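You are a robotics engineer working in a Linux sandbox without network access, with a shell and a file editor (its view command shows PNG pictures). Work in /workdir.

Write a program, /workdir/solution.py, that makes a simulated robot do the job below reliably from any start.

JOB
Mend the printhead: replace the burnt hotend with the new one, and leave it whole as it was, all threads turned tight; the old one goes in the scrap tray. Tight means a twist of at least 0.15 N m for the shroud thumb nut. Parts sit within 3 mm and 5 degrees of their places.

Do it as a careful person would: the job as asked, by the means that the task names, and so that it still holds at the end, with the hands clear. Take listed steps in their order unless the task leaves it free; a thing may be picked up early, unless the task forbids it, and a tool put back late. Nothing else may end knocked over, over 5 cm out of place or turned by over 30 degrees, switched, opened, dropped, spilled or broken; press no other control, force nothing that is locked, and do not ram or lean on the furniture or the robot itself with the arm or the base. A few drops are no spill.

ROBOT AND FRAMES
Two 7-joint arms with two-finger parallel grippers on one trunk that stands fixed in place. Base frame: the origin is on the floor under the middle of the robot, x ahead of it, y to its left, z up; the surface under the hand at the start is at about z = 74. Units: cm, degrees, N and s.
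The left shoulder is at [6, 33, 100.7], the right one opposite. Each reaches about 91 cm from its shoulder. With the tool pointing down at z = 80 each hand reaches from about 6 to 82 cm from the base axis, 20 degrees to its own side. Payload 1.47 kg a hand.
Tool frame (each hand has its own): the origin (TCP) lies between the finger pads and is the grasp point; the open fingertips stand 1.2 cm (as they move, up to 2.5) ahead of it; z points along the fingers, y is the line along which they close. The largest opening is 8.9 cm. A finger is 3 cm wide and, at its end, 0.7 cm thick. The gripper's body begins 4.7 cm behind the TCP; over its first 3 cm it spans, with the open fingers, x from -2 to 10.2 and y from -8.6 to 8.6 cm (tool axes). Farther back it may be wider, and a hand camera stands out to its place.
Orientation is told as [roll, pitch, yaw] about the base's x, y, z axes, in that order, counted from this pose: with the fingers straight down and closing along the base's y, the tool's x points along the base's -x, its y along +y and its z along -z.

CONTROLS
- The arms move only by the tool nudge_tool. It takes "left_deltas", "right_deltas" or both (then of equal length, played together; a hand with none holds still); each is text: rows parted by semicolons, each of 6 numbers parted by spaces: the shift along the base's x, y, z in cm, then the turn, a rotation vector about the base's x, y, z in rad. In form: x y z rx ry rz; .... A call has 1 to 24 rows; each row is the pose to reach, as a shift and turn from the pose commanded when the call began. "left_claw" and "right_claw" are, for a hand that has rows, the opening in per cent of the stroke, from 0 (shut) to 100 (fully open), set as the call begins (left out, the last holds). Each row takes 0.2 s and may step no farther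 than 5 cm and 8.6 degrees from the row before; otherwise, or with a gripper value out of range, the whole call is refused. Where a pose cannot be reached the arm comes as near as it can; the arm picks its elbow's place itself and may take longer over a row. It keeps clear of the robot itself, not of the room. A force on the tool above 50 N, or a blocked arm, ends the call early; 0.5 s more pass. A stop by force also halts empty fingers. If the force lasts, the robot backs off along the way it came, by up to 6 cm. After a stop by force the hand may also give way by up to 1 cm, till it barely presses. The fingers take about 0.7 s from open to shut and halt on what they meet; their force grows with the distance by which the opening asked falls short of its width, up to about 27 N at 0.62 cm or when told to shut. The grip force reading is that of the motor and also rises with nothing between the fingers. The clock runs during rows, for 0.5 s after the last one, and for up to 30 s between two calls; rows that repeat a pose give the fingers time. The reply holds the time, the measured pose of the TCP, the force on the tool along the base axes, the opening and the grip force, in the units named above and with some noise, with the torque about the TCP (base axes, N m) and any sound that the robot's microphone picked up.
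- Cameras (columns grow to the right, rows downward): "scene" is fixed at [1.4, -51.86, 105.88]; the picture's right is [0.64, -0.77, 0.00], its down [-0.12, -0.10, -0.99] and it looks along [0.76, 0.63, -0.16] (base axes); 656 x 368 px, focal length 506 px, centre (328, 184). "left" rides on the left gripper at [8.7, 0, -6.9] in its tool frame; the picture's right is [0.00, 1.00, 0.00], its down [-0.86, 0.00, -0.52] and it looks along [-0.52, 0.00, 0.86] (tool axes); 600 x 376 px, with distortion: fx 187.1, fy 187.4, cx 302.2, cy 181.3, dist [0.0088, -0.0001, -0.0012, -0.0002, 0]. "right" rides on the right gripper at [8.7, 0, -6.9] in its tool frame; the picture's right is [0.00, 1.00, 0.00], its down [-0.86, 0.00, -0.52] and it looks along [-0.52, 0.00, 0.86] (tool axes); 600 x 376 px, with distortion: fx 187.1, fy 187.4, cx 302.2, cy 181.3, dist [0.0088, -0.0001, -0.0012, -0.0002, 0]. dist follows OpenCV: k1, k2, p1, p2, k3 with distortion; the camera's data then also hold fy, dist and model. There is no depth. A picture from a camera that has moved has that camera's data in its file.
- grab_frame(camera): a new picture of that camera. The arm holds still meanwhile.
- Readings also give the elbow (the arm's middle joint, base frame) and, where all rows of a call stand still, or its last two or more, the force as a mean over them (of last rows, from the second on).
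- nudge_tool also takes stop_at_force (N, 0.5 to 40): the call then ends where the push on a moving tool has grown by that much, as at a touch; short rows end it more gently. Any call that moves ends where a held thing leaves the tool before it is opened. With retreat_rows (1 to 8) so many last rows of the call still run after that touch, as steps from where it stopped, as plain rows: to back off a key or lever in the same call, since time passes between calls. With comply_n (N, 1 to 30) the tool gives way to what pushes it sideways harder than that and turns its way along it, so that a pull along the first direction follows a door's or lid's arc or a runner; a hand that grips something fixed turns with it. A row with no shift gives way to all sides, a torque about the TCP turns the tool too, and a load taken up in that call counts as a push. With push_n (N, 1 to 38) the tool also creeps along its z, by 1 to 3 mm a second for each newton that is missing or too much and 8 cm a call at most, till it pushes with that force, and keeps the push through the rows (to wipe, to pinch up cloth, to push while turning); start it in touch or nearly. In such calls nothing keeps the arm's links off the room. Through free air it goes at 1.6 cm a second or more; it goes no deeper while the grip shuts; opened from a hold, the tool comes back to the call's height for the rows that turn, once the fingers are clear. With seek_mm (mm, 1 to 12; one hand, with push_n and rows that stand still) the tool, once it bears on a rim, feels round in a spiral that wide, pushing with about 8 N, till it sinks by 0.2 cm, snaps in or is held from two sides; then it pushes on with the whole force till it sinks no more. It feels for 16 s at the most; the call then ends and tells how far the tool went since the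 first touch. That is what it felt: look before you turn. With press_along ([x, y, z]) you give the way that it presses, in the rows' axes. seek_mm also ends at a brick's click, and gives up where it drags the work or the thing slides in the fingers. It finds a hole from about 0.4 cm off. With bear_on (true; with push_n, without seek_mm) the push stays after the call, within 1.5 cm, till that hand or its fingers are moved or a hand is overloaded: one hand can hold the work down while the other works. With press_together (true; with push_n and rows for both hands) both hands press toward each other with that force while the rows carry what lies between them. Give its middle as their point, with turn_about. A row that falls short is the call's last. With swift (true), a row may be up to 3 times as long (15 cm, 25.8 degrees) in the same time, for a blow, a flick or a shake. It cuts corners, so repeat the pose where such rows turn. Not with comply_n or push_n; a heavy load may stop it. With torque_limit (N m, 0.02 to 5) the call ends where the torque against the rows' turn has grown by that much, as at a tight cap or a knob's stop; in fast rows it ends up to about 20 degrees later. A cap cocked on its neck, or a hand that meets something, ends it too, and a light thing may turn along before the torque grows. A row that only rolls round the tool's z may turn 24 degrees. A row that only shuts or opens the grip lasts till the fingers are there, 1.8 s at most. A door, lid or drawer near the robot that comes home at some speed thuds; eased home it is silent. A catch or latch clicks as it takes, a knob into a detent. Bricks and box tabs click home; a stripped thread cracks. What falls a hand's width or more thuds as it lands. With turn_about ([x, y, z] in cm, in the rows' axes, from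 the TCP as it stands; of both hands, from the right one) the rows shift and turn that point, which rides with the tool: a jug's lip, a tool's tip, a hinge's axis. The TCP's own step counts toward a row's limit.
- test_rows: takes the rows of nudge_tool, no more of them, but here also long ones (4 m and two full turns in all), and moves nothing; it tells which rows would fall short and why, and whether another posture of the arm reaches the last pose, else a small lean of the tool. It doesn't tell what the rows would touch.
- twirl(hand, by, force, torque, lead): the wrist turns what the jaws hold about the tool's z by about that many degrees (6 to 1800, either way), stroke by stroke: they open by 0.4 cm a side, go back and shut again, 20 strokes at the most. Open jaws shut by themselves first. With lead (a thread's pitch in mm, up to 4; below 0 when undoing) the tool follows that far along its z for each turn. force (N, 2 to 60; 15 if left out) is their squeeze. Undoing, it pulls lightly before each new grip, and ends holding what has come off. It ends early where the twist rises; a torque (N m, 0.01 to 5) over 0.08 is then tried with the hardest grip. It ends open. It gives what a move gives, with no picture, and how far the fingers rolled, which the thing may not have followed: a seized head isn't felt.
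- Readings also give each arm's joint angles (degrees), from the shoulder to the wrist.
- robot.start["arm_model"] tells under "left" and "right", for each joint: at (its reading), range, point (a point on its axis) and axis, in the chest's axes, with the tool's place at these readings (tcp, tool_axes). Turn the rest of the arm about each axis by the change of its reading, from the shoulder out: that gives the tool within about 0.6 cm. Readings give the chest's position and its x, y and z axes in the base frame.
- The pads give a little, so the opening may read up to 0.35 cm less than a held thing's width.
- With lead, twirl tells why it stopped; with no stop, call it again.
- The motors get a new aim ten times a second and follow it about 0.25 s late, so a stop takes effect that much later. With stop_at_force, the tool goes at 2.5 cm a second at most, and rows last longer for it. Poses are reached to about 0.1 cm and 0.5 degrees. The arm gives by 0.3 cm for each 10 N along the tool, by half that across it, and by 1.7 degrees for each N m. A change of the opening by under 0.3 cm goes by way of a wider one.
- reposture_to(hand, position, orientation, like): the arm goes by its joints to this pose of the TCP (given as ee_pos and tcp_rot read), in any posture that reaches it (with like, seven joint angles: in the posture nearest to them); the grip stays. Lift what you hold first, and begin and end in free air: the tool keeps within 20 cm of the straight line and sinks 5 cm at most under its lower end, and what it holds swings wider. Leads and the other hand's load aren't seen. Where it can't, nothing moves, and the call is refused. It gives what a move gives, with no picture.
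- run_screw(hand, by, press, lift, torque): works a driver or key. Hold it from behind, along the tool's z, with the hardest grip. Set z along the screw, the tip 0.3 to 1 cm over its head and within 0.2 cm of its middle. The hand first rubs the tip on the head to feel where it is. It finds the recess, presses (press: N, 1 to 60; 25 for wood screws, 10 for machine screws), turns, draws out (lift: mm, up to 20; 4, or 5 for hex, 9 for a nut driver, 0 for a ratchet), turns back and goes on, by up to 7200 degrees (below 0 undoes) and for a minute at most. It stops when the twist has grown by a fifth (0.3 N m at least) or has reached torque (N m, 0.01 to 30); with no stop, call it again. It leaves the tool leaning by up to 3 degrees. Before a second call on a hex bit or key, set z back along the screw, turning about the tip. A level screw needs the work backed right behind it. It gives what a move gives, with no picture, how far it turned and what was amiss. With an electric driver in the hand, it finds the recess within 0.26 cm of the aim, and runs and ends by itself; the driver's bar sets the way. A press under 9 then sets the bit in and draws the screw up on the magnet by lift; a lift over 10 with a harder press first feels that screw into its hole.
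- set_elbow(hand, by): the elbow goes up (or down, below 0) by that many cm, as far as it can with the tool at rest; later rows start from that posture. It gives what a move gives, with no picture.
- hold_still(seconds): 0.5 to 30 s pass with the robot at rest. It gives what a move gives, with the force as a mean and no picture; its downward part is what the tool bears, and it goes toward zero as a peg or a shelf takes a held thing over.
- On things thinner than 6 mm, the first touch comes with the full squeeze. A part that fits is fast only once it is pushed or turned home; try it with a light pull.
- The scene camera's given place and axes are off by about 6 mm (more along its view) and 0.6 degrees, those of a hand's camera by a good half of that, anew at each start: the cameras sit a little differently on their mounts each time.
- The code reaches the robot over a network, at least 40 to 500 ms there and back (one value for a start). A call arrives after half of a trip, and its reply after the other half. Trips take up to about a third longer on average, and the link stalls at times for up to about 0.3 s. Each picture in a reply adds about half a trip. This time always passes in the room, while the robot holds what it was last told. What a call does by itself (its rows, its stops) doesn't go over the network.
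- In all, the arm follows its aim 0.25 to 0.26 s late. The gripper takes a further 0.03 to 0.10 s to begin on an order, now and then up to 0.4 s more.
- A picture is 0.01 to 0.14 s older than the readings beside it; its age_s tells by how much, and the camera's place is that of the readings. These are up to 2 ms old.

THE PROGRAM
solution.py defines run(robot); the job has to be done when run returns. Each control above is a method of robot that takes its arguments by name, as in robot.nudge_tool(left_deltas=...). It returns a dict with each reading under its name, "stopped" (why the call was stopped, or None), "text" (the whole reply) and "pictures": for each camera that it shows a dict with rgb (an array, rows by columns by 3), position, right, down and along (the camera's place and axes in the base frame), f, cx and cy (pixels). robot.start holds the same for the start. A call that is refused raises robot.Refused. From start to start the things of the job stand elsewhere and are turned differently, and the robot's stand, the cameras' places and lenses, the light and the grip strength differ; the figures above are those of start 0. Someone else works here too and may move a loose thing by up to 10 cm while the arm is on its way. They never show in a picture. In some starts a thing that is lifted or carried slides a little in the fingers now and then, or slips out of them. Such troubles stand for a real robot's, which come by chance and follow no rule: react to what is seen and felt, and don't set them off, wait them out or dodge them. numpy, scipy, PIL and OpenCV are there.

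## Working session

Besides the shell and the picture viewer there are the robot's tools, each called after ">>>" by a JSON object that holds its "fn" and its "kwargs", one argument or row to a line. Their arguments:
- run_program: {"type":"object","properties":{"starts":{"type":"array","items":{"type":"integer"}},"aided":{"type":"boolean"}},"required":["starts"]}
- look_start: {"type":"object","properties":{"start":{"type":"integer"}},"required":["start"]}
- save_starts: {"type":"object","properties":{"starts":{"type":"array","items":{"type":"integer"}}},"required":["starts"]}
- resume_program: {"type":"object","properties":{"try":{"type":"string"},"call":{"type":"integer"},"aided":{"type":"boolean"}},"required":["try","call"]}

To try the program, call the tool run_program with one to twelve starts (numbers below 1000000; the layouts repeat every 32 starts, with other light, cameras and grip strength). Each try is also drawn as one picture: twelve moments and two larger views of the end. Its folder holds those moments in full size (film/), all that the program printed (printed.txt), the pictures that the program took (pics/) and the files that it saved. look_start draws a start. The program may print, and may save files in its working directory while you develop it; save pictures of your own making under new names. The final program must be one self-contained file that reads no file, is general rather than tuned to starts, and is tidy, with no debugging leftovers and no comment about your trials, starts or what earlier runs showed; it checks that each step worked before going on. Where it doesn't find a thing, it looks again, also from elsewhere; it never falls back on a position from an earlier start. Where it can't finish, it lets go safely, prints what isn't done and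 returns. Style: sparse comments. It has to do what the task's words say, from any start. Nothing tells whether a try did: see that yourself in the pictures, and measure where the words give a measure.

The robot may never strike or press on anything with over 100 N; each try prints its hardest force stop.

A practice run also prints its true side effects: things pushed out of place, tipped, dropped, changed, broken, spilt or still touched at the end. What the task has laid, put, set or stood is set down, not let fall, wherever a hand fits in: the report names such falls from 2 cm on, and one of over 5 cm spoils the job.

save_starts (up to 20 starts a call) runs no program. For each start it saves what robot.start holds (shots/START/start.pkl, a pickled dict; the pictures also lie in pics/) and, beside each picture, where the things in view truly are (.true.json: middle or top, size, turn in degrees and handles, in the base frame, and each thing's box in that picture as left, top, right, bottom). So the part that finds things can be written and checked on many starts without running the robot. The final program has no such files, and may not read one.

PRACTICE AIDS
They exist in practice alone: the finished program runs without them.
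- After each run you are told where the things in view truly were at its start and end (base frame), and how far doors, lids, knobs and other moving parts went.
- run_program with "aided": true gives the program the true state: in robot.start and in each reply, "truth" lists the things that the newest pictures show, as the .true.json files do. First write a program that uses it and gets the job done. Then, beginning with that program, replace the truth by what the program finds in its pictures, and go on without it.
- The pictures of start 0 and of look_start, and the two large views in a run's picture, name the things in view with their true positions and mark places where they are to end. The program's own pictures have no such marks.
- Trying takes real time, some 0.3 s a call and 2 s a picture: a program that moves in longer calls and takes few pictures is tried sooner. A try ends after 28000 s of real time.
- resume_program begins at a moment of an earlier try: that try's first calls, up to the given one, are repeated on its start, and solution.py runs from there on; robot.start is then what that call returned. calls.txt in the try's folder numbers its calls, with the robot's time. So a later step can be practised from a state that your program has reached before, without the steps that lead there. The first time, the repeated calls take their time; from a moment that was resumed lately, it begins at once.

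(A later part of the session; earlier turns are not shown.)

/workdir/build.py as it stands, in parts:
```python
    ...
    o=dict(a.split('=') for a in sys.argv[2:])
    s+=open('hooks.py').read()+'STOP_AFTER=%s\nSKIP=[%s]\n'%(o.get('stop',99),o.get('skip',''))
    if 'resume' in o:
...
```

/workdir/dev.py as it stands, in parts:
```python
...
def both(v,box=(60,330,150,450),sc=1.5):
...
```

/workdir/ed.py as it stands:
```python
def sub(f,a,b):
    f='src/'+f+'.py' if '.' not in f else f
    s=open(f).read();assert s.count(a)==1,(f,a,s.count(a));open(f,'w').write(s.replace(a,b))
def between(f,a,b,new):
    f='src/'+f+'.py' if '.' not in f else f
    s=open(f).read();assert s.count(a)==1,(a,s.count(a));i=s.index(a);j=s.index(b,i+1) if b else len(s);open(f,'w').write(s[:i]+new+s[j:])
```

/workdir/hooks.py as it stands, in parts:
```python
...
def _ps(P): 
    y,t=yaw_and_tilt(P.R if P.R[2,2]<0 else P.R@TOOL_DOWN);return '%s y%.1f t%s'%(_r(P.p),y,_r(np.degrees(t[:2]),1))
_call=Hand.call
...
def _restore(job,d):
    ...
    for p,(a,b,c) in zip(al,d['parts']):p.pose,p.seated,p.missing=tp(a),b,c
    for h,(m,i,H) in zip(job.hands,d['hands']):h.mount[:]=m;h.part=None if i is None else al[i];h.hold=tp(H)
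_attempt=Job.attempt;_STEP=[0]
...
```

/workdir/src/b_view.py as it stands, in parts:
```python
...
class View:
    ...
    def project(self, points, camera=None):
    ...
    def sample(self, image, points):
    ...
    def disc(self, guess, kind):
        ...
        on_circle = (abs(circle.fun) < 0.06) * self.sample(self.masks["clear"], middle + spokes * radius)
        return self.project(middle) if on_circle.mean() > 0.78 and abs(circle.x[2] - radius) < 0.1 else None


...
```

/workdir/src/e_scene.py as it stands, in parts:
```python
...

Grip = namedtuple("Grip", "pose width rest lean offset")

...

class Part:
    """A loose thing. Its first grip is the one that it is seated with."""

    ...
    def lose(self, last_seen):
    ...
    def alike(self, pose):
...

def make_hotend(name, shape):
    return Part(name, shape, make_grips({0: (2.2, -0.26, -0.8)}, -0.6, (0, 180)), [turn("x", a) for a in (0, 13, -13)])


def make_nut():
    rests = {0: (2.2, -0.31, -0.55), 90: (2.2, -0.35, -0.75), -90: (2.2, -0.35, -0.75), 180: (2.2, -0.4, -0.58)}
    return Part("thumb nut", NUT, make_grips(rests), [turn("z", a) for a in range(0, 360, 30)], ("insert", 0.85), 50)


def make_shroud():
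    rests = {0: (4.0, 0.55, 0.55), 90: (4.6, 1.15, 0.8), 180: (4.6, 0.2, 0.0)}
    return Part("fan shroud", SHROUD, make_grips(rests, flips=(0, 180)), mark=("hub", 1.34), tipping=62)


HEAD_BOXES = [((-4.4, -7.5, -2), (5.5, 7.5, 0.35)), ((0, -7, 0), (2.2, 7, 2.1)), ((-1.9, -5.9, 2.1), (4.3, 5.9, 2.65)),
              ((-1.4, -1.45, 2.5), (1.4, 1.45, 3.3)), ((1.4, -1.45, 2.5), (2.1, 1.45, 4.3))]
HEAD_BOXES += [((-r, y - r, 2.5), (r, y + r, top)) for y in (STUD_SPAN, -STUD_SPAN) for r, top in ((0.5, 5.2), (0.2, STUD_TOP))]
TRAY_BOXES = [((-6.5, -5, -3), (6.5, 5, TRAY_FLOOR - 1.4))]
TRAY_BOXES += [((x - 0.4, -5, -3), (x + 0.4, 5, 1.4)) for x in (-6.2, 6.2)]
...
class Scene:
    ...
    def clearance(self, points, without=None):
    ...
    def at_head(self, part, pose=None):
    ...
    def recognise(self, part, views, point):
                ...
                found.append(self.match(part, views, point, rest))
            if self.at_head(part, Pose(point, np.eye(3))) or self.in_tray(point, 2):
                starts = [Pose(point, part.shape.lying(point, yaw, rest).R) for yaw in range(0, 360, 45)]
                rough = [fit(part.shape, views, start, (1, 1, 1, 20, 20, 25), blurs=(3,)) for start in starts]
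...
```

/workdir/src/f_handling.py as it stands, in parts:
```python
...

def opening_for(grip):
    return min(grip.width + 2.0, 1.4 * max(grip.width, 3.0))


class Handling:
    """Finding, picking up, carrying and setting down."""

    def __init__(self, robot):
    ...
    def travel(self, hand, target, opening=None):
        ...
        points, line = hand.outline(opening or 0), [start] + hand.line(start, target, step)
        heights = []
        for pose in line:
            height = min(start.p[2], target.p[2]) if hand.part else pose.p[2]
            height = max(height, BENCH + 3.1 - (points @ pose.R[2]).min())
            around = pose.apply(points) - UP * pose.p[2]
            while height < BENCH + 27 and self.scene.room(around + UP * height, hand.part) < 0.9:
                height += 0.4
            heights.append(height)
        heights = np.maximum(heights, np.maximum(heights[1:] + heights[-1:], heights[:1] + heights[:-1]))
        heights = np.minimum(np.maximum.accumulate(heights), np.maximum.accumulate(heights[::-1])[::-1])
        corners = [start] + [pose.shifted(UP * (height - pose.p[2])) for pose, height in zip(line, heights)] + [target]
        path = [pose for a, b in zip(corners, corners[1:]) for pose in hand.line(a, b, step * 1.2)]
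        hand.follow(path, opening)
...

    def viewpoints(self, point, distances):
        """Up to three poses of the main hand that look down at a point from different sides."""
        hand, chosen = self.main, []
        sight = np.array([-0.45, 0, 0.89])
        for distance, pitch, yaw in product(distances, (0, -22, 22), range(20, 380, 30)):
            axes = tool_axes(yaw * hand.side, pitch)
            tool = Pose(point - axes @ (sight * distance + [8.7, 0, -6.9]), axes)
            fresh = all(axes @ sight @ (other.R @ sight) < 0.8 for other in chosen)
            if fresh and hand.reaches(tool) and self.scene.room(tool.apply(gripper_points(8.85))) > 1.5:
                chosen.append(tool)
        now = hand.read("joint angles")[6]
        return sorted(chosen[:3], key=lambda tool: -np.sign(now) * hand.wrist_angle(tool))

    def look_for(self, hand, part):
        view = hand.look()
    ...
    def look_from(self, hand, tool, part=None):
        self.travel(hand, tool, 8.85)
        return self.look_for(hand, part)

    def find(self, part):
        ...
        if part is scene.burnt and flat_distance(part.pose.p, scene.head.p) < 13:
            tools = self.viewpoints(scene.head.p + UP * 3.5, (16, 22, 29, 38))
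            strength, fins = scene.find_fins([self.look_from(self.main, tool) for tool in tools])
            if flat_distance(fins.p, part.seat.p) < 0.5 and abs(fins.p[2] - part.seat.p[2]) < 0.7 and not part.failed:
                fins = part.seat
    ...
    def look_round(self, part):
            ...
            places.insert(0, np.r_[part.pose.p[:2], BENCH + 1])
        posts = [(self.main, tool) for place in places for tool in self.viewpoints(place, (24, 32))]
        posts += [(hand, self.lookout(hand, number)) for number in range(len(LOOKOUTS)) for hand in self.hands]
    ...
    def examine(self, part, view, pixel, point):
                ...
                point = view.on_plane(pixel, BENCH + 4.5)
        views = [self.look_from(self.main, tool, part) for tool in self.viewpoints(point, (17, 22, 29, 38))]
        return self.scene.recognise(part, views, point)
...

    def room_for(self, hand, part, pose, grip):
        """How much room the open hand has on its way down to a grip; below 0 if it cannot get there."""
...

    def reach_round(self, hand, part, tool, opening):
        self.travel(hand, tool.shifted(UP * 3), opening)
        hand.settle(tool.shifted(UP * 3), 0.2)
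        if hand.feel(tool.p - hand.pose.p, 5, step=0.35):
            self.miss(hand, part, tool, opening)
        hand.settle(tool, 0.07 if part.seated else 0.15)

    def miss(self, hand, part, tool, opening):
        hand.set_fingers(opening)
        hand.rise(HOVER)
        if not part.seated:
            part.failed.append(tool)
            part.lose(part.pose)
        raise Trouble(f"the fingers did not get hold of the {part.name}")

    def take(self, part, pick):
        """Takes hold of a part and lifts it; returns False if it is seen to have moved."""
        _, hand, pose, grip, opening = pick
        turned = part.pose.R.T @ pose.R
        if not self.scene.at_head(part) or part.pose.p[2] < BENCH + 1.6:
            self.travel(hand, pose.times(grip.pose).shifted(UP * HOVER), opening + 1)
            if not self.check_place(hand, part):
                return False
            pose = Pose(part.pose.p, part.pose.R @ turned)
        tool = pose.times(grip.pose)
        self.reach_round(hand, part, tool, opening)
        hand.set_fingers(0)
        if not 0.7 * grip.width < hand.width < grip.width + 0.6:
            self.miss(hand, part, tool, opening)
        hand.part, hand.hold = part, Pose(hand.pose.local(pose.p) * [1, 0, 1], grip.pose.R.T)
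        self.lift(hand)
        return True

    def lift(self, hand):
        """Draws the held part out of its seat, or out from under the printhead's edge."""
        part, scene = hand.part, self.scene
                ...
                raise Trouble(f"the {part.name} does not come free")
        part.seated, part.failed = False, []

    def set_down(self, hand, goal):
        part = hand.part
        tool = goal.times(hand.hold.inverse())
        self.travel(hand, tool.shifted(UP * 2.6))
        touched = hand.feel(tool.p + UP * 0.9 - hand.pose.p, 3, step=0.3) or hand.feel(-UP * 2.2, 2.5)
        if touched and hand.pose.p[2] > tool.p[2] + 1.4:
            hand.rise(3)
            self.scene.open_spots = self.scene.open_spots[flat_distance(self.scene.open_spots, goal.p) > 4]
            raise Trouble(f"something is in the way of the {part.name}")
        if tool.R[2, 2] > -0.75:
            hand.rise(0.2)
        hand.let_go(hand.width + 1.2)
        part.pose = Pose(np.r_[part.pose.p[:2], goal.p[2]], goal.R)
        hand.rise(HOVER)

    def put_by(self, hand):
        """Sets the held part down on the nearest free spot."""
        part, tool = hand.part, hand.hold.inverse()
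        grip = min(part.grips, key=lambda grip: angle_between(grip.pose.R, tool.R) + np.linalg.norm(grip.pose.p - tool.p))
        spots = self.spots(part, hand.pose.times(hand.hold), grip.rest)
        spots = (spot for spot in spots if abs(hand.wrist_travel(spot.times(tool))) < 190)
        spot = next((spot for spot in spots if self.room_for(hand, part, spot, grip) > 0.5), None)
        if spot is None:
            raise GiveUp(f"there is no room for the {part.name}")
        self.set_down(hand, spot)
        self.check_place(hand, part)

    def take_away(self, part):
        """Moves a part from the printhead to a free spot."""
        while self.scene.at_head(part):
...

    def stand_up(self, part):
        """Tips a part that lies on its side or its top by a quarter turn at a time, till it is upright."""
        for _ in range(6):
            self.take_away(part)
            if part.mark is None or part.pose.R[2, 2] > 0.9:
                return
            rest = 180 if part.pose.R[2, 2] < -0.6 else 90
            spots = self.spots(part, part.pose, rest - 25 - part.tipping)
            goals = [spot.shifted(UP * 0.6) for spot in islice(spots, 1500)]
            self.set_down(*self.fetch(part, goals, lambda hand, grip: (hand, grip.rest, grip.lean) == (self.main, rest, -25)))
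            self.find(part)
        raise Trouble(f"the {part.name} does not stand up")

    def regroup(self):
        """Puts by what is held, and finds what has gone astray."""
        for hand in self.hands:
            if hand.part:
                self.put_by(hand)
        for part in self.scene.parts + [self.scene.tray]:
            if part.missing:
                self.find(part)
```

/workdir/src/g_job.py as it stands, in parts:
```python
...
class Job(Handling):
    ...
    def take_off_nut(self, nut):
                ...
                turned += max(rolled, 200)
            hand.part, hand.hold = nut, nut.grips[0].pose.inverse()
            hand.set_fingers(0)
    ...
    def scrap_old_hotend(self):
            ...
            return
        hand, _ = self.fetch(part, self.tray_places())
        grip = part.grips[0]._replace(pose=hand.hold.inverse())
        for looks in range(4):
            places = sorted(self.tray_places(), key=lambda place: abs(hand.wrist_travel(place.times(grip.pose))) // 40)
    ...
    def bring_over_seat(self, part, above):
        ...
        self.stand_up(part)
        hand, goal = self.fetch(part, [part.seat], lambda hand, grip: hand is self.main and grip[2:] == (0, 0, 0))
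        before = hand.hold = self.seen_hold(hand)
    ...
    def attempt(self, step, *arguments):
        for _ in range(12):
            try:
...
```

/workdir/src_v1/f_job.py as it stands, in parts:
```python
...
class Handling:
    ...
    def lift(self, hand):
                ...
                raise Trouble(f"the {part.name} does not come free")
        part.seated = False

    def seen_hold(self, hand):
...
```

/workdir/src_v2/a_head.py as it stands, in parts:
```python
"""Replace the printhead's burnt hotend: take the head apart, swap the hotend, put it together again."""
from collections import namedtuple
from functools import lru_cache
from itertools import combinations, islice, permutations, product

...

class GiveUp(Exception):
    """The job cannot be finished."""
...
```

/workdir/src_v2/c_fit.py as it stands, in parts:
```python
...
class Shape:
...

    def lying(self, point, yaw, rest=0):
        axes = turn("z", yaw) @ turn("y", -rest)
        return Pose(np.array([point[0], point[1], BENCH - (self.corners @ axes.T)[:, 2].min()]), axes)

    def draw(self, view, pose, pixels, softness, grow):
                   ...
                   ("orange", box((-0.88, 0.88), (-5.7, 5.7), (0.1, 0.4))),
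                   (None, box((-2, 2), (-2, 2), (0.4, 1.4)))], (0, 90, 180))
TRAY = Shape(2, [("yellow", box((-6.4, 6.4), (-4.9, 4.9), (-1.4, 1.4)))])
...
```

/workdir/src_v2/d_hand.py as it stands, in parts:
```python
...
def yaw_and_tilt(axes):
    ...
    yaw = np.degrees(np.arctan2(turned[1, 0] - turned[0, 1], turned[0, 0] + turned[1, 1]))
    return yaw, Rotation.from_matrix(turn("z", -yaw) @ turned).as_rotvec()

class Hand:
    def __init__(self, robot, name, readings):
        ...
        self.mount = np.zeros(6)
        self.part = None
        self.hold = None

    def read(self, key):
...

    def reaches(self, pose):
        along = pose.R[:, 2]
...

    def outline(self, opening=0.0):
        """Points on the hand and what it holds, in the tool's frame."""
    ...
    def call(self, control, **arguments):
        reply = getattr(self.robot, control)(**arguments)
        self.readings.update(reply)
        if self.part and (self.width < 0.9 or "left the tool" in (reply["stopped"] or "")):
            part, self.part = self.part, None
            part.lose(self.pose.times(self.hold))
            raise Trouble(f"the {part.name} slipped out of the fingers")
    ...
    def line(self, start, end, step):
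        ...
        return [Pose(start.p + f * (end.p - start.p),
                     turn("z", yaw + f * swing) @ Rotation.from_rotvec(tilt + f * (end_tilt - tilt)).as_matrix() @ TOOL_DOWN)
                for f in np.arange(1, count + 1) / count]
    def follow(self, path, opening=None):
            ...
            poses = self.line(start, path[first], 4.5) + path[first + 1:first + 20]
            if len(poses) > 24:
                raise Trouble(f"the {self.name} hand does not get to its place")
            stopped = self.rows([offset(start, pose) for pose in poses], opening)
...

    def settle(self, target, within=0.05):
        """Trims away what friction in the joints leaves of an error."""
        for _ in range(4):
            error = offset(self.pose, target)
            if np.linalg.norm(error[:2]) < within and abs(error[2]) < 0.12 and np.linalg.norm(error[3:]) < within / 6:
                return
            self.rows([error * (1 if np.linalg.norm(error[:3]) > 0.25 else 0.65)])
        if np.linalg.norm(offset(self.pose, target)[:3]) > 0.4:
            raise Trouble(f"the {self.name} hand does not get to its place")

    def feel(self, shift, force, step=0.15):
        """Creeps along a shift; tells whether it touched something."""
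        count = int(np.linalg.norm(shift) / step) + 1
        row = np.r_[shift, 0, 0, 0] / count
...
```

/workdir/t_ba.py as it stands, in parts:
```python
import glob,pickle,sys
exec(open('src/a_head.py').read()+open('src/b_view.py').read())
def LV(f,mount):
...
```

View /workdir/v/a.png

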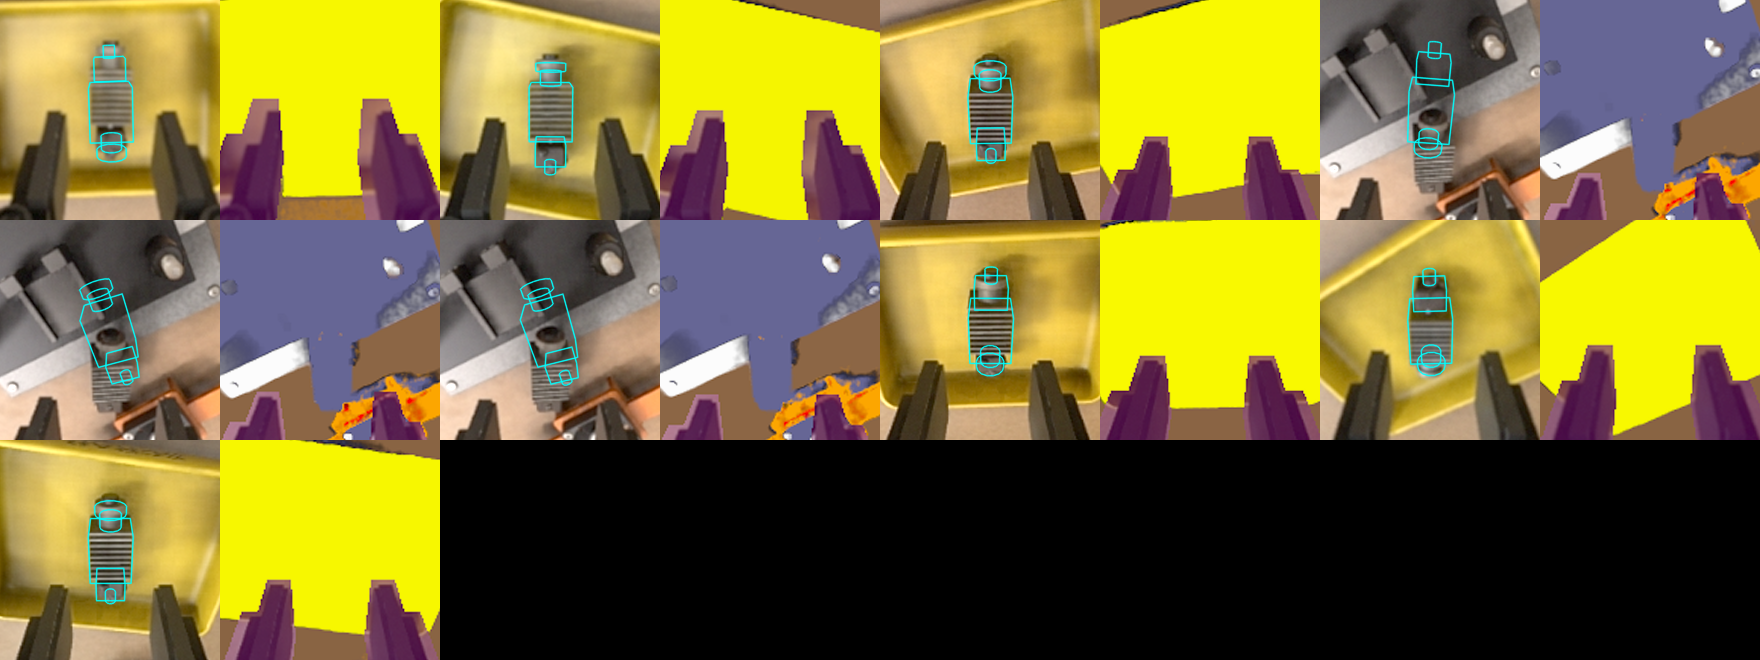

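```bash
cd /workdir && cp -r src src_v3 && python3 - <<'E'
from ed import *
A,B,C,D,E,F,G=['src/'+f for f in ('a_head.py','b_view.py','c_fit.py','d_hand.py','e_scene.py','f_handling.py','g_job.py')]
sub(A,'''class GiveUp(Exception):''','''class FallsShort(Trouble):
    """An arm does not get to where it is sent."""


class GiveUp(Exception):''')
sub(A,'''from collections import namedtuple
''','''from collections import namedtuple
from contextlib import suppress
''')
sub(B,'''        return self.project(middle) if on_circle.mean() > 0.78 and abs(circle.x[2] - radius) < 0.1 else None
''','''        bright = kind != "hub" or self.sample(self.masks["light"], middle + spokes * 0.4).mean() > -0.6
        return self.project(middle) if bright and on_circle.mean() > 0.78 and abs(circle.x[2] - radius) < 0.1 else None
''')
sub(C,'''    def lying(self, point, yaw, rest=0):
        axes = turn("z", yaw) @ turn("y", -rest)
        return Pose(np.array([point[0], point[1], BENCH - (self.corners @ axes.T)[:, 2].min()]), axes)
''','''    def on_bench(self, point, axes):
        return Pose(np.array([point[0], point[1], BENCH - (self.corners @ axes.T)[:, 2].min()]), axes)

    def lying(self, point, yaw, rest=0):
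        return self.on_bench(point, turn("z", yaw) @ turn("y", -rest))
''')
sub(C,'''                   (None, box((-2, 2), (-2, 2), (0.4, 1.4)))], (0, 90, 180))''','''                   (None, cylinder(1.8, 0.09, 0.09)), (None, box((-2, 2), (-2, 2), (0.4, 1.4)))], (0, 90, 180))''')
# ---- hand
sub(D,'Rotation.from_matrix(turn("z", -yaw) @ turned).as_rotvec()','Rotation.from_matrix(turned @ turn("z", -yaw)).as_rotvec()')
sub(D,'turn("z", yaw + f * swing) @ Rotation.from_rotvec(tilt + f * (end_tilt - tilt)).as_matrix() @ TOOL_DOWN)','Rotation.from_rotvec(tilt + f * (end_tilt - tilt)).as_matrix() @ tool_axes(yaw + f * swing))')
sub(D,'''        self.part = None
        self.hold = None
''','''        self.part = self.grip = self.hold = None
''')
between(D,'    def reaches(self, pose):','    def outline(','''    def reaches(self, pose, spare=0.0):
        along = pose.R[:, 2]
        natural = along[2] < -0.75 or abs(wrap(heading(along) - heading(pose.p - self.shoulder))) < 35
        return natural and 25 < self.stretch(pose) < 64.2 - spare and abs(self.wrist_angle(pose)) < 168 - 10 * spare

    def at_height(self, pose, height):
        """A pose put at a height, and drawn in as far as the arm's length demands."""
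        pose = pose.shifted(UP * (height - pose.p[2]))
        return pose.shifted(unit((self.shoulder - pose.p) * (1 - UP)) * max(0, self.stretch(pose) - 64.5))

''')
sub(D,'''        reply = getattr(self.robot, control)(**arguments)
''','''        try:
            reply = getattr(self.robot, control)(**arguments)
        except self.robot.Refused as refusal:
            raise Trouble(f"a move was refused ({refusal})") from None
''')
sub(D,'''            if len(poses) > 24:
                raise Trouble(''','''            if len(poses) > 24:
                raise FallsShort(''')
between(D,'    def settle(self','    def feel(','''    def settle(self, target, within=0.05):
        """Trims away what friction in the joints leaves of an error."""
        for _ in range(4):
            error = offset(self.pose, target)
            if np.linalg.norm(error[:2]) < within and abs(error[2]) < 0.12 and np.linalg.norm(error[3:]) < within / 6:
                return
            if np.linalg.norm(error[:3]) > 2 or np.linalg.norm(error[3:]) > 0.14:
                break
            self.rows([error * (1 if np.linalg.norm(error[:3]) > 0.25 else 0.65)])
        if np.linalg.norm(self.pose.p - target.p) > 0.4 or angle_between(self.pose.R, target.R) > 4:
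            raise FallsShort(f"the {self.name} hand does not get to its place")

''')
# ---- scene
between(E,'Grip = namedtuple(','class Part:','''Grip = namedtuple("Grip", "pose width rest across lean offset")


def make_grips(rests, yaws, middle=0.0):
    """Poses of the tool in a part's frame. At yaws of 0 and 180 it closes along the part's y, at others across.

    rests: for each way of lying, the width to grip, the level for the fingertips and the least for their corners.
    """
    grips = []
    for (rest, (width, level, least)), yaw in product(rests.items(), yaws):
        for lean, aside in [(0, 0), (14, 0), (-14, 0), (25, 0), (-25, 0), (0, 0.9), (0, -0.9)]:
            tips = turn("z", yaw) @ [aside, 0, max(level, least + 1.5 * abs(np.sin(np.radians(lean))))] + [middle, 0, 0]
            axes = tool_axes(yaw, lean)
            tool = Pose(np.zeros(3), turn("y", rest)).times(Pose(tips - fingertip_reach(width) * axes[:, 2], axes))
            grips.append(Grip(tool, width, rest, yaw % 180 != 0, lean, aside))
    return grips


''')
between(E,'def make_hotend(','HEAD_BOXES = [','''def make_hotend(name, shape):
    grips = make_grips({0: (2.2, -0.26, -0.8)}, (0, 180), -0.6) + make_grips({0: (6.4, -0.65, -0.8)}, (90, 270), -0.3)
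    return Part(name, shape, grips, [turn("x", angle) for angle in (0, 13, -13)])


def make_nut():
    grips = make_grips({0: (2.2, -0.31, -0.55), 90: (2.2, -0.35, -0.75), -90: (2.2, -0.35, -0.75)}, (0,))
    grips += make_grips({90: (1.7, -0.45, -0.75), -90: (1.7, -0.45, -0.75), 180: (2.2, -0.4, -0.58)}, (90,))
    return Part("thumb nut", NUT, grips, [turn("z", angle) for angle in range(0, 360, 30)], ("insert", 0.85), 50)


def make_shroud():
    grips = make_grips({0: (4.0, 0.55, 0.55), 90: (4.6, 1.15, 0.8), 180: (4.6, 0.2, 0.0)}, (0, 180))
    grips += make_grips({0: (4.0, 0.55, 0.55), 180: (4.6, -0.9, -1.15)}, (90, 270))
    return Part("fan shroud", SHROUD, grips, mark=("hub", 1.34), tipping=80)


''')
sub(E,'''    """A loose thing. Its first grip is the one that it is seated with."""''','''    """A loose thing. It is seated with its first grip; to tip it over, the tool leans by the tipping angle."""''')
sub(E,'''            if self.at_head(part, Pose(point, np.eye(3))) or self.in_tray(point, 2):
''','''            if self.room(point[None], part) < np.linalg.norm(part.shape.corners, axis=1).max():
''')
# ---- handling
between(F,'        heights = []\n','        path = [pose for a, b','''        heights = []
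        for pose in line:
            height = min(start.p[2], target.p[2]) if hand.part else pose.p[2]
            height = max(height, BENCH + 3.1 - (points @ pose.R[2]).min())
            while height < BENCH + 27 and self.scene.room(hand.at_height(pose, height).apply(points), hand.part) < 0.9:
                height += 0.4
            heights.append(height)
        heights = np.maximum(heights, np.maximum(heights[1:] + heights[-1:], heights[:1] + heights[:-1]))
        heights = np.minimum(np.maximum.accumulate(heights), np.maximum.accumulate(heights[::-1])[::-1])
        corners = [start, *map(hand.at_height, line, heights), target]
''')
between(F,'    def viewpoints(','    def look_for(','''    def viewpoints(self, point, distances):
        """Up to three posts, each a hand and its pose, that look down at a point from different sides."""
        hand = min(self.hands, key=lambda hand: (max(70, flat_distance(point, hand.shoulder)), hand is not self.main))
        sight, chosen = np.array([-0.45, 0, 0.89]), []
        for distance, pitch, yaw in product(distances, (0, -22, 22), range(20, 380, 30)):
            axes = tool_axes(yaw * hand.side, pitch)
            tool = Pose(point - axes @ (sight * distance + [8.7, 0, -6.9]), axes)
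            fresh = all(axes @ sight @ (other.R @ sight) < 0.8 for other in chosen)
            if fresh and hand.reaches(tool, 0.5) and self.scene.room(tool.apply(gripper_points(8.85))) > 1.5:
                chosen.append(tool)
        now = hand.read("joint angles")[6]
        return [(hand, tool) for tool in sorted(chosen[:3], key=lambda tool: -np.sign(now) * hand.wrist_angle(tool))]

''')
sub(F,'''        self.travel(hand, tool, 8.85)
        return self.look_for''','''        with suppress(FallsShort):
            self.travel(hand, tool, 8.85)
        return self.look_for''')
sub(F,'''            tools = self.viewpoints(scene.head.p + UP * 3.5, (16, 22, 29, 38))
            strength, fins = scene.find_fins([self.look_from(self.main, tool) for tool in tools])
''','''            posts = self.viewpoints(scene.head.p + UP * 3.5, (16, 22, 29, 38))
            strength, fins = scene.find_fins([self.look_from(*post) for post in posts])
''')
sub(F,'posts = [(self.main, tool) for place in places for tool in self.viewpoints(place, (24, 32))]','posts = [post for place in places for post in self.viewpoints(place, (24, 32))]')
sub(F,'views = [self.look_from(self.main, tool, part) for tool in self.viewpoints(point, (17, 22, 29, 38))]','views = [self.look_from(*post, part) for post in self.viewpoints(point, (17, 22, 29, 38))]')
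between(F,'    def room_for(','    def reach_round(','''    def room_for(self, hand, part, pose, grip, spare=0.0):
        """How much room the open hand has on its way down to a grip; below 0 if it cannot get there."""
        tool = pose.times(grip.pose)
        if tool.R[2, 2] > -0.1 or not hand.reaches(tool, spare) or hand.stretch(tool.shifted(UP * HOVER)) > 64.7:
            return -1
        points = tool.apply(gripper_points(opening_for(grip)))
        if points[:, 2].min() < BENCH + 0.15:
            return -1
        return self.scene.room(np.vstack([points, points + UP * 1.2, points + UP * 2.4]), part)

    def picks(self, part):
        """The ways to take hold of a part where it lies, the best first."""
        picks = []
        for hand, pose, grip in product(self.hands, part.alike(part.pose), part.grips):
            tool = pose.times(grip.pose)
            tilt = np.degrees(np.arccos(np.clip(-tool.R[2, 2], -1, 1)))
            fitting = hand is self.main and tilt < 5 and is_plain(grip) if part.seated else tilt < 42
            room = self.room_for(hand, part, pose, grip) if fitting else -1
            if room > -0.5:
                tried = sum(np.linalg.norm(tool.p - other.p) < 0.8 and angle_between(tool.R, other.R) < 12
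                            for other in part.failed)
                cost = tilt / 8 + 2 * abs(grip.offset) + 8 * max(0, 0.5 - room) + 4 * tried + (hand is not self.main)
                cost += abs(hand.wrist_angle(tool) + 55) / 250 + max(0, hand.stretch(tool) - 63)
                cost += max(0, grip.width - 4.6)
                picks.append(Pick(cost, hand, pose, grip, opening_for(grip) - 2 * max(0, 0.15 - room)))
        return sorted(picks, key=lambda pick: pick.cost)

    def spots(self, part, pose):
        """Free places for a part in a given pose, turned about the upright at will; the handiest first."""
        scene, spots = self.scene, self.scene.open_spots
        spots = spots[scene.clearance(spots + UP, part) > 3.9]
        spots = spots[[not scene.in_tray(spot, 1) and scene.card.local(spot)[0] < -8 for spot in spots]]
        choices = product(spots, range(-165, 181, 15))
        for spot, swing in sorted(choices, key=lambda c: flat_distance(c[0], pose.p) + abs(c[1]) / 12):
            place = part.shape.on_bench(spot, turn("z", swing) @ pose.R)
            if scene.room(place.apply(part.shape.corners), part) > 2.9:
                yield place

    def flat_spots(self, part, pose, grip):
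        return self.spots(part, part.shape.lying(pose.p, heading(pose.R[:, 1]) - 90, grip.rest))

    def plan(self, part, goals):
        """A pick and where to take the part: to a goal, or else to a spot from which it can get there.

        goals: gives the part's poses that would do for a hand and a grip.
        """
        ends = []
        for hand, grip in product(self.hands, part.grips):
            goal = next((goal for goal in goals(hand, grip) if self.room_for(hand, part, goal, grip) > 0.35), None)
            if goal is not None:
                ends.append((hand, grip, goal))
        picks = self.picks(part)
        lies_well = part.seated or part is self.scene.burnt or not self.scene.at_head(part)
        for pick, (hand, grip, goal) in product(picks if lies_well else (), ends):
            if pick.hand is hand and pick.grip is grip and pick.cost < max(picks[0].cost, 1) + 4.5:
                return pick, goal, True
        for pick in picks[:5] if ends else ():
            onward = [(hand, grip) for hand, grip, _ in ends if abs(grip.rest) == abs(pick.grip.rest)]
            onward = sorted(onward, key=lambda way: (not is_plain(way[1]), abs(way[1].lean)))[:4]
            for spot in self.flat_spots(part, pick.pose, pick.grip):
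                if self.room_for(pick.hand, part, spot, pick.grip) > 0.5 and (not onward or any(
                        self.room_for(hand, part, pose, grip, spare=1.2) > 0.8
                        for (hand, grip), pose in product(onward, part.alike(spot)) if abs(pose.R[2, 1]) < 0.1)):
                    return pick, spot, False
        part.lose(part.pose)
        raise Trouble(f"there is no way to move the {part.name}")

    def fetch(self, part, goals):
        """Gets a part into a hand that can take it to one of the goals; returns both."""
        for _ in range(6):
            pick, goal, final = self.plan(part, goals)
            if self.take(part, pick):
                if final:
                    return pick.hand, goal
                self.set_down(pick.hand, goal)
                if pick.grip.rest != 0 or pick.pose.R[2, 2] < 0.95:
                    self.find(part)
                    break
        raise Trouble(f"the {part.name} is not yet in hand")

''')
sub(F,'''def opening_for(grip):
    return min(grip.width + 2.0, 1.4 * max(grip.width, 3.0))
''','''def opening_for(grip):
    return min(grip.width + 2.0, 1.4 * max(grip.width, 3.0))


def is_plain(grip):
    return not (grip.rest or grip.across or grip.offset)
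''')
between(F,'    def reach_round(','    def lift(','''    def reach_round(self, hand, part, tool, opening):
        self.travel(hand, tool.shifted(UP * 3), opening)
        hand.settle(tool.shifted(UP * 3), 0.2)
        if hand.feel(tool.p - hand.pose.p, 5, step=0.35):
            self.miss(hand, part, opening)
        hand.settle(tool, 0.07 if part.seated else 0.15)

    def miss(self, hand, part, opening):
        hand.set_fingers(opening)
        hand.rise(HOVER)
        if not part.seated:
            part.lose(part.pose)
        raise Trouble(f"the fingers did not get hold of the {part.name}")

    def take(self, part, pick):
        """Takes hold of a part and lifts it; returns False if it is seen to have moved."""
        _, hand, pose, grip, opening = pick
        turned = part.pose.R.T @ pose.R
        part.failed.append(pose.times(grip.pose))
        if not self.scene.at_head(part) or (part.pose.p[2] < BENCH + 1.6 and part is not self.scene.burnt):
            self.travel(hand, pose.times(grip.pose).shifted(UP * HOVER), opening + 1)
            if not self.check_place(hand, part):
                return False
            pose = Pose(part.pose.p, part.pose.R @ turned)
        self.reach_round(hand, part, pose.times(grip.pose), opening)
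        hand.set_fingers(0)
        if not 0.7 * grip.width < hand.width < grip.width + 0.6:
            self.miss(hand, part, opening)
        hand.part, hand.grip, hand.hold = part, grip, Pose(hand.pose.local(pose.p), grip.pose.R.T)
        hand.hold.p[1] = grip.pose.inverse().p[1]
        part.failed = []
        self.lift(hand)
        return True

''')
sub(F,'        part.seated, part.failed = False, []\n','        part.seated = False\n')
between(F,'    def set_down(','    def take_away(','''    def set_down(self, hand, goal):
        part = hand.part
        tool = goal.times(hand.hold.inverse())
        self.travel(hand, tool.shifted(UP * 2.6))
        hand.settle(tool.shifted(UP * 2.6), 0.4)
        touched = hand.feel(tool.p + UP * 0.9 - hand.pose.p, 3, step=0.3) or hand.feel(-UP * 2.2, 2.5)
        if touched and hand.pose.p[2] > tool.p[2] + 1.4:
            hand.rise(3)
            self.scene.open_spots = self.scene.open_spots[flat_distance(self.scene.open_spots, goal.p) > 4]
            raise Trouble(f"something is in the way of the {part.name}")
        tipped = tool.R[2, 2] > -0.75
        if tipped:
            hand.rise(0.2)
        hand.let_go(hand.width + 1.2)
        part.pose = Pose(np.r_[part.pose.p[:2], goal.p[2]], goal.R)
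        hand.move(hand.pose.shifted(UP - 6 * tool.R[:, 2] if tipped else UP * HOVER))

    def put_by(self, hand):
        """Sets the held part down on the nearest free spot."""
        part, grip = hand.part, hand.grip
        spots = self.flat_spots(part, hand.pose.times(hand.hold), grip)
        spots = (spot for spot in spots if abs(hand.wrist_travel(spot.times(grip.pose))) < 190)
        spot = next((spot for spot in spots if self.room_for(hand, part, spot, grip, spare=1) > 0.5), None)
        if spot is None:
            raise GiveUp(f"there is no room for the {part.name}")
        self.set_down(hand, spot)
        self.check_place(hand, part)

''')
s=open(F).read();s=s[:s.index('    def stand_up(')]+'''    def stand_up(self, part):
        """Tips a part that lies on its side or its top, by about a quarter turn at a time, till it is upright."""

        def tipped(hand, grip):
            rest = 180 if part.pose.R[2, 2] < -0.6 else 90
            axes = tool_axes(180, part.tipping) @ grip.pose.R.T
            if hand is not self.main or grip[2:] != (rest, rest == 180, -25, 0) or axes[2, 2] < -0.5:
                return ()
            return (spot.shifted(UP * 0.6) for spot in islice(self.spots(part, Pose(part.pose.p, axes)), 1500))

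        for _ in range(6):
            self.take_away(part)
            if part.mark is None or part.pose.R[2, 2] > 0.9:
                return
            self.set_down(*self.fetch(part, tipped))
            self.find(part)
        raise Trouble(f"the {part.name} does not stand up")

    def regroup(self):
        """Puts by what is held, and finds what has gone astray or may have been knocked by it."""
        things = self.scene.parts + [self.scene.tray]
        for hand in self.hands:
            if part := hand.part:
                self.put_by(hand)
                part.lose(part.pose)
        while part := next((part for part in things if part.missing), None):
            before = part.pose
            self.find(part)
            if before is not None and np.linalg.norm(part.pose.p - before.p) > 2:
                for other in self.scene.parts:
                    if other is not part and not other.seated and flat_distance(other.pose.p, part.pose.p) < 9:
                        other.lose(other.pose)
'''
open(F,'w').write(s)
# ---- job
sub(G,'hand.part, hand.hold = nut, nut.grips[0].pose.inverse()','hand.part, hand.grip, hand.hold = nut, nut.grips[0], nut.grips[0].pose.inverse()')
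sub(G,'''        hand, _ = self.fetch(part, self.tray_places())
        grip = part.grips[0]._replace(pose=hand.hold.inverse())
''','''        places = self.tray_places()
        hand, _ = self.fetch(part, lambda hand, grip: places)
        grip = hand.grip._replace(pose=hand.hold.inverse())
''')
sub(G,'''self.fetch(part, [part.seat], lambda hand, grip: hand is self.main and grip[2:] == (0, 0, 0))''','''self.fetch(part, lambda hand, grip: [part.seat] * (hand is self.main and is_plain(grip) and not grip.lean))''')
sub(G,'for _ in range(12):','for _ in range(15):')
E
cat mock.py mock2.py
```

```text
from dev import *
import json
LAY=pickle.load(open('lay.pkl','rb'))
def layout(s): return LAY[s]['T']
class Fake:
    class Refused(Exception): pass
    def __init__(s):
        s.start=dict(pickle.load(open('shots/0/start.pkl','rb')));s.t=0;s.notes=[];s.low=9;s.calls=0
    def out(s,h,P,w,stopped=None,**k):
        n=h.name;return {n+'_ee_pos':P.p,n+'_tcp_rot':Rotation.from_matrix(P.R@TOOL_DOWN).as_euler('xyz',degrees=True),n+'_gripper_width':w,n+'_joint angles':[0]*6+[h.wrist_angle(P)],'stopped':stopped,**k}
    def nudge_tool(s,**k):
        h=s.job.hands['right_deltas' in k];sc=s.job.scene;rows=np.array([r.split() for r in k[h.name+'_deltas'].split(';')],float);P0=P=h.pose;w=h.width;s.calls+=1
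        assert len(rows)<=24
        if h.name+'_claw' in k:
            w=k[h.name+'_claw']*.0885
            if w==0:w=s.w
        stopped=None
        for r in rows:
            Q=Pose(P0.p+r[:3],Rotation.from_rotvec(r[3:]).as_matrix()@P0.R);s.t+=.2
            assert np.linalg.norm(Q.p-P.p)<5 and angle_between(Q.R,P.R)<8.6
            if abs(h.wrist_angle(Q)-h.wrist_angle(P))>100: s.notes.append('J7 wrap')
            if 'stop_at_force' in k and h.part:
                X=Q.times(h.hold);low=X.apply(h.part.shape.corners)[:,2].min();d=X.p-h.part.seat.p
                if low<BENCH+(.4 if sc.in_tray(X.p) else 0)-.05 and Q.p[2]<P.p[2]: stopped='force';break
                if np.linalg.norm(d[:2])<.5 and ((d[2]<(.45 if h.part.shape is NUT else 0) and Q.p[2]<P.p[2]-.01) or (d[0]>0 and Q.p[0]>P.p[0]+.01)):stopped='force';break
            elif 'stop_at_force' not in k and len(rows)>2 and flat_distance(Q.p,P.p)+angle_between(Q.R,P.R)/10>.3:
                pts=Q.apply(h.outline());m=min(sc.room(pts,h.part),pts[:,2].min()-BENCH)
                if m<.4: s.notes.append('close %.1f at %s'%(m,Q.p.round(1)))
            a=Q.R[:,2];c=Q.p-h.shoulder;dp=c@a
            if np.hypot(dp-24.7,np.linalg.norm(c-dp*a)-7.6)>64.9: s.notes.append('reach')
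            P=Q
        s.t+=.7
        return s.out(h,P,w,stopped)
    def twirl(s,hand,by,**k):
        h=s.job.hands[hand=='right'];P=Pose(h.pose.p+UP*.9*(by<0),tool_axes(-30 if by<0 else 115))
        return s.out(h,P,2.2 if by<0 else 3.3,'come off' if by<0 else 'rose to the torque')
class MJ(Job):
    def look_from(s,h,t,p=None): s.travel(h,t,8.85)
    def check_place(s,h,p): return True
    def seen_hold(s,h): return h.hold
    def nut_gap(s,n): return 0
    def leave_in_seat(s,p): s.main.let_go(4.2 if p is not s.scene.shroud else 5.6);s.main.rise(3);p.pose,p.seated=p.seat,True
    def take(s,p,pick): s.rob.w=pick.grip.width;s.log.append('%s%s%s'%(p.name[0],pick.hand.name[0].upper(),'' if pick.grip[2:]==(0,0,0) else pick.grip[2:]));return Job.take(s,p,pick)
    def take_off_nut(s,n): s.rob.w=2.2;Job.take_off_nut(s,n)
    def find(s,p):
        v=s.viewpoints(p.pose.p,(17,22,29,38))
        if len(v)<3:s.rob.notes.append('views %d'%len(v))
        for t in v:s.look_from(s.main,t)
        if not s.scene.at_head(p):
            z=p.pose.R[:,2];rest=0 if z[2]>.7 else 180 if z[2]<-.7 else 90
            p.pose=p.shape.lying(p.pose.p,heading(-z) if rest==90 else heading(p.pose.R[:,1])-90,rest)
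        p.missing=False
def make(s,rng=np.random):
    T=layout(s);rob=Fake();job=rob.job=MJ(rob);job.rob=rob;job.log=[];sc=job.scene
    sc.place_head(Pose(np.r_[T['fan shroud']['centre'][:2],BENCH],np.eye(3)))
    sc.card=Pose(*LAY[s]['card']);sc.card_width=LAY[s]['cw']
    sc.tray.pose=Pose(np.r_[T['scrap tray']['centre'][:2],75.4],turn('z',T['scrap tray']['yaw']));sc.new.pose=truth_pose(T['new hotend'])
    sc.open_spots=LAY[s]['spots']
    for h in job.hands: h.readings.update(rob.out(h,h.home,8.85))
    return job
def steps(job):
    a,b=job.scene.nuts
    return [(job.take_off_nut,a),(job.take_off_nut,b),(job.take_off_shroud,),(job.scrap_old_hotend,),(job.fit_new_hotend,),(job.fit_shroud,),(job.fit_nut,a),(job.fit_nut,b)]
if __name__=='__main__':
    for s in map(int,sys.argv[1:]) if sys.argv[1:] else range(32):
        job=make(s);t=time.process_time()
        try:
            for st in steps(job): job.attempt(*st)
            job.stand_back()
        except GiveUp as e: print('GIVEUP',e)
        print(s,'cpu %.0f sim %.0f'%(time.process_time()-t,job.rob.t),' '.join(job.log),sorted(set(job.rob.notes))[:4],flush=True)
"""random drop poses: does the planner get the part home?"""
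from mock import *
import io,contextlib
def settle_on_head(sc,part,P):
    for z in np.arange(9,0,-.1):
        Q=Pose(np.r_[P.p[:2],P.p[2]+z],P.R)
        if sc.clearance(Q.apply(part.shape.points),part).min()<0: return Q.shifted(UP*.12)
    return P
seed=int(sys.argv[1]);bad=0
for i in range(seed,seed+int(sys.argv[2])):
    rng=np.random.default_rng(i);s=int(rng.integers(32));job=make(s);sc=job.scene;S=steps(job)
    k=int(rng.choice([3,4,5,6,7]));part={3:sc.burnt,4:sc.new,5:sc.shroud,6:sc.nuts[0],7:sc.nuts[1]}[k]
    for st in S[:k]: job.attempt(*st)
    rest=int(rng.choice(part.shape.rests))
    xy=sc.head.p+[rng.uniform(-14,5),rng.uniform(-13,13),0]
    P=part.shape.lying(xy,rng.uniform(0,360),rest);P=settle_on_head(sc,part,P)
    part.pose,part.seated,part.missing=P,False,True;job.log.clear();job.rob.notes.clear();job.rob.t=0;t=time.process_time()
    b=io.StringIO()
    with contextlib.redirect_stdout(b):
        try: job.attempt(*S[k]);res='ok'
        except GiveUp as e: res='GIVEUP '+str(e)[:20]
    print(i,'L%d'%s,part.name,rest,sc.head.local(P.p).round(1),'yaw %d'%(heading(P.R[:,1])-90),res,'cpu %.0f sim %.0f'%(time.process_time()-t,job.rob.t),' '.join(job.log).replace(', ',',')[:90],sorted(set(job.rob.notes))[:2],set(l[14:] for l in b.getvalue().splitlines() if 'not yet' not in l) or '',flush=True)
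```

```bash
cd /workdir && python3 - <<'E'
from ed import *
F='src/f_handling.py'
sub(F,'''        part = hand.part
        tool = goal.times(hand.hold.inverse())
        self.travel(hand, tool.shifted(UP * 2.6))
''','''        """Should this fail, the spot is not used again."""
        part, spots = hand.part, self.scene.open_spots
        self.scene.open_spots = spots[flat_distance(spots, goal.p) > 3]
        tool = goal.times(hand.hold.inverse())
        self.travel(hand, tool.shifted(UP * 2.6))
''')
sub(F,'''            self.scene.open_spots = self.scene.open_spots[flat_distance(self.scene.open_spots, goal.p) > 4]
''','')
sub(F,'''        tipped = tool.R[2, 2] > -0.75
''','''        self.scene.open_spots = spots
        tipped = tool.R[2, 2] > -0.75
''')
sub(F,'''                    if other is not part and not other.seated and flat_distance(other.pose.p, part.pose.p) < 9:
''','''                    loose = other is not part and not other.seated and not self.scene.in_tray(other.pose.p)
                    if loose and flat_distance(other.pose.p, part.pose.p) < 9:
''')
sub('mock.py',"'' if pick.grip[2:]==(0,0,0) else pick.grip[2:]","'' if pick.grip[2:]==(0,0,0,0) else str(pick.grip[2:]).replace('False','').replace('True','X')")
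sub('mock.py',"for t in v:s.look_from(s.main,t)","for t in v:s.look_from(*t)")
sub('mock.py',"rest=0 if z[2]>.7 else","rest=0 if z[2]>(.1 if p.shape is SHROUD else .7) else")
sub('mock.py',"p.pose=p.shape.lying(p.pose.p,heading(-z) if rest==90 else heading(p.pose.R[:,1])-90,rest)","p.pose=p.shape.lying(p.pose.p,heading(-z) if rest==90 else heading(p.pose.R[:,1])-90,rest)")
sub('hooks.py',"y,t=yaw_and_tilt(P.R if P.R[2,2]<0 else P.R@TOOL_DOWN);","y,t=yaw_and_tilt(P.R if P.R[2,2]<0 else P.R@TOOL_DOWN);t=turn('z',-y)@t;")
sub('hooks.py',"h.part=None if i is None else al[i];","h.part=None if i is None else al[i];h.grip=h.part and h.part.grips[0];")
E
nproc; (python3 mock.py $(seq 0 7) > /tmp/m1 2>&1 & python3 mock.py $(seq 8 15) > /tmp/m2 2>&1 & python3 mock.py $(seq 16 23) > /tmp/m3 2>&1 & python3 mock.py $(seq 24 31) > /tmp/m4 2>&1; wait); cat /tmp/m[1-4] | cut -c1-200
```

```text
2
0 cpu 12 sim 215 fL bL bR nL fL tL tL []
1 cpu 11 sim 208 fL bL bR(0, X, 0, 0) nL fL tL tL []
2 cpu 24 sim 195 fL bL bL(0, , 14, 0) nL fL tL tL []
3 cpu 6 sim 211 fL bL bR(0, , 25, 0) nL fL tL tL []
4 cpu 14 sim 211 fL bL bR nL fL tL tL []
5 cpu 9 sim 177 fL bL nL fL tL tL []
6 cpu 8 sim 210 fL bL bR nL fL tL tL []
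7 cpu 8 sim 218 fL bL bR(0, , -14, 0) nL fL tL tL []
8 cpu 16 sim 195 fL bL nL nL fL tL tL []
9 cpu 20 sim 214 fL bL bR nL fL tL tL []
10 cpu 11 sim 186 fL bL nL fL tL tL []
11 cpu 8 sim 218 fL bL bR(0, , -14, 0) nL fL tL tL []
12 cpu 13 sim 178 fL bL nL fL tL tL []
13 cpu 9 sim 213 fL bL bR nL fL tL tL []
14 cpu 12 sim 206 fL bL bR nL fL tL tL []
15 cpu 17 sim 215 fL bL bR nL fL tL tL []
16 cpu 12 sim 172 fL bL nL fL tL tL []
17 cpu 21 sim 220 fL bL bR nL fL tL tL []
18 cpu 15 sim 209 fL bL bR nL fL tL tL []
19 cpu 14 sim 174 fL bL nL fL tL tL []
20 cpu 12 sim 180 fL bL nL fL tL tL []
21 cpu 8 sim 231 fL bL bR nL nL fL tL tL []
22 cpu 4 sim 216 fL bL bR(0, , -25, 0) nL fL tL tL []
23 cpu 11 sim 169 fL bL nL fL tL tL []
24 cpu 14 sim 199 fL bL bL(0, , -14, 0) nL fL tL tL []
25 cpu 10 sim 216 fL bL bR(0, , 14, 0) nL fL tL tL []
26 cpu 14 sim 178 fL bL nL fL tL tL []
27 cpu 10 sim 213 fL bL bR nL fL tL tL []
28 cpu 20 sim 190 fL bL bL(0, , 14, 0) nL fL tL tL []
29 cpu 11 sim 175 fL bL nL fL tL tL []
30 cpu 5 sim 201 fL bL bL(0, , 25, 0) nL fL tL tL []
31 cpu 12 sim 176 fL bL nL fL tL tL []
```

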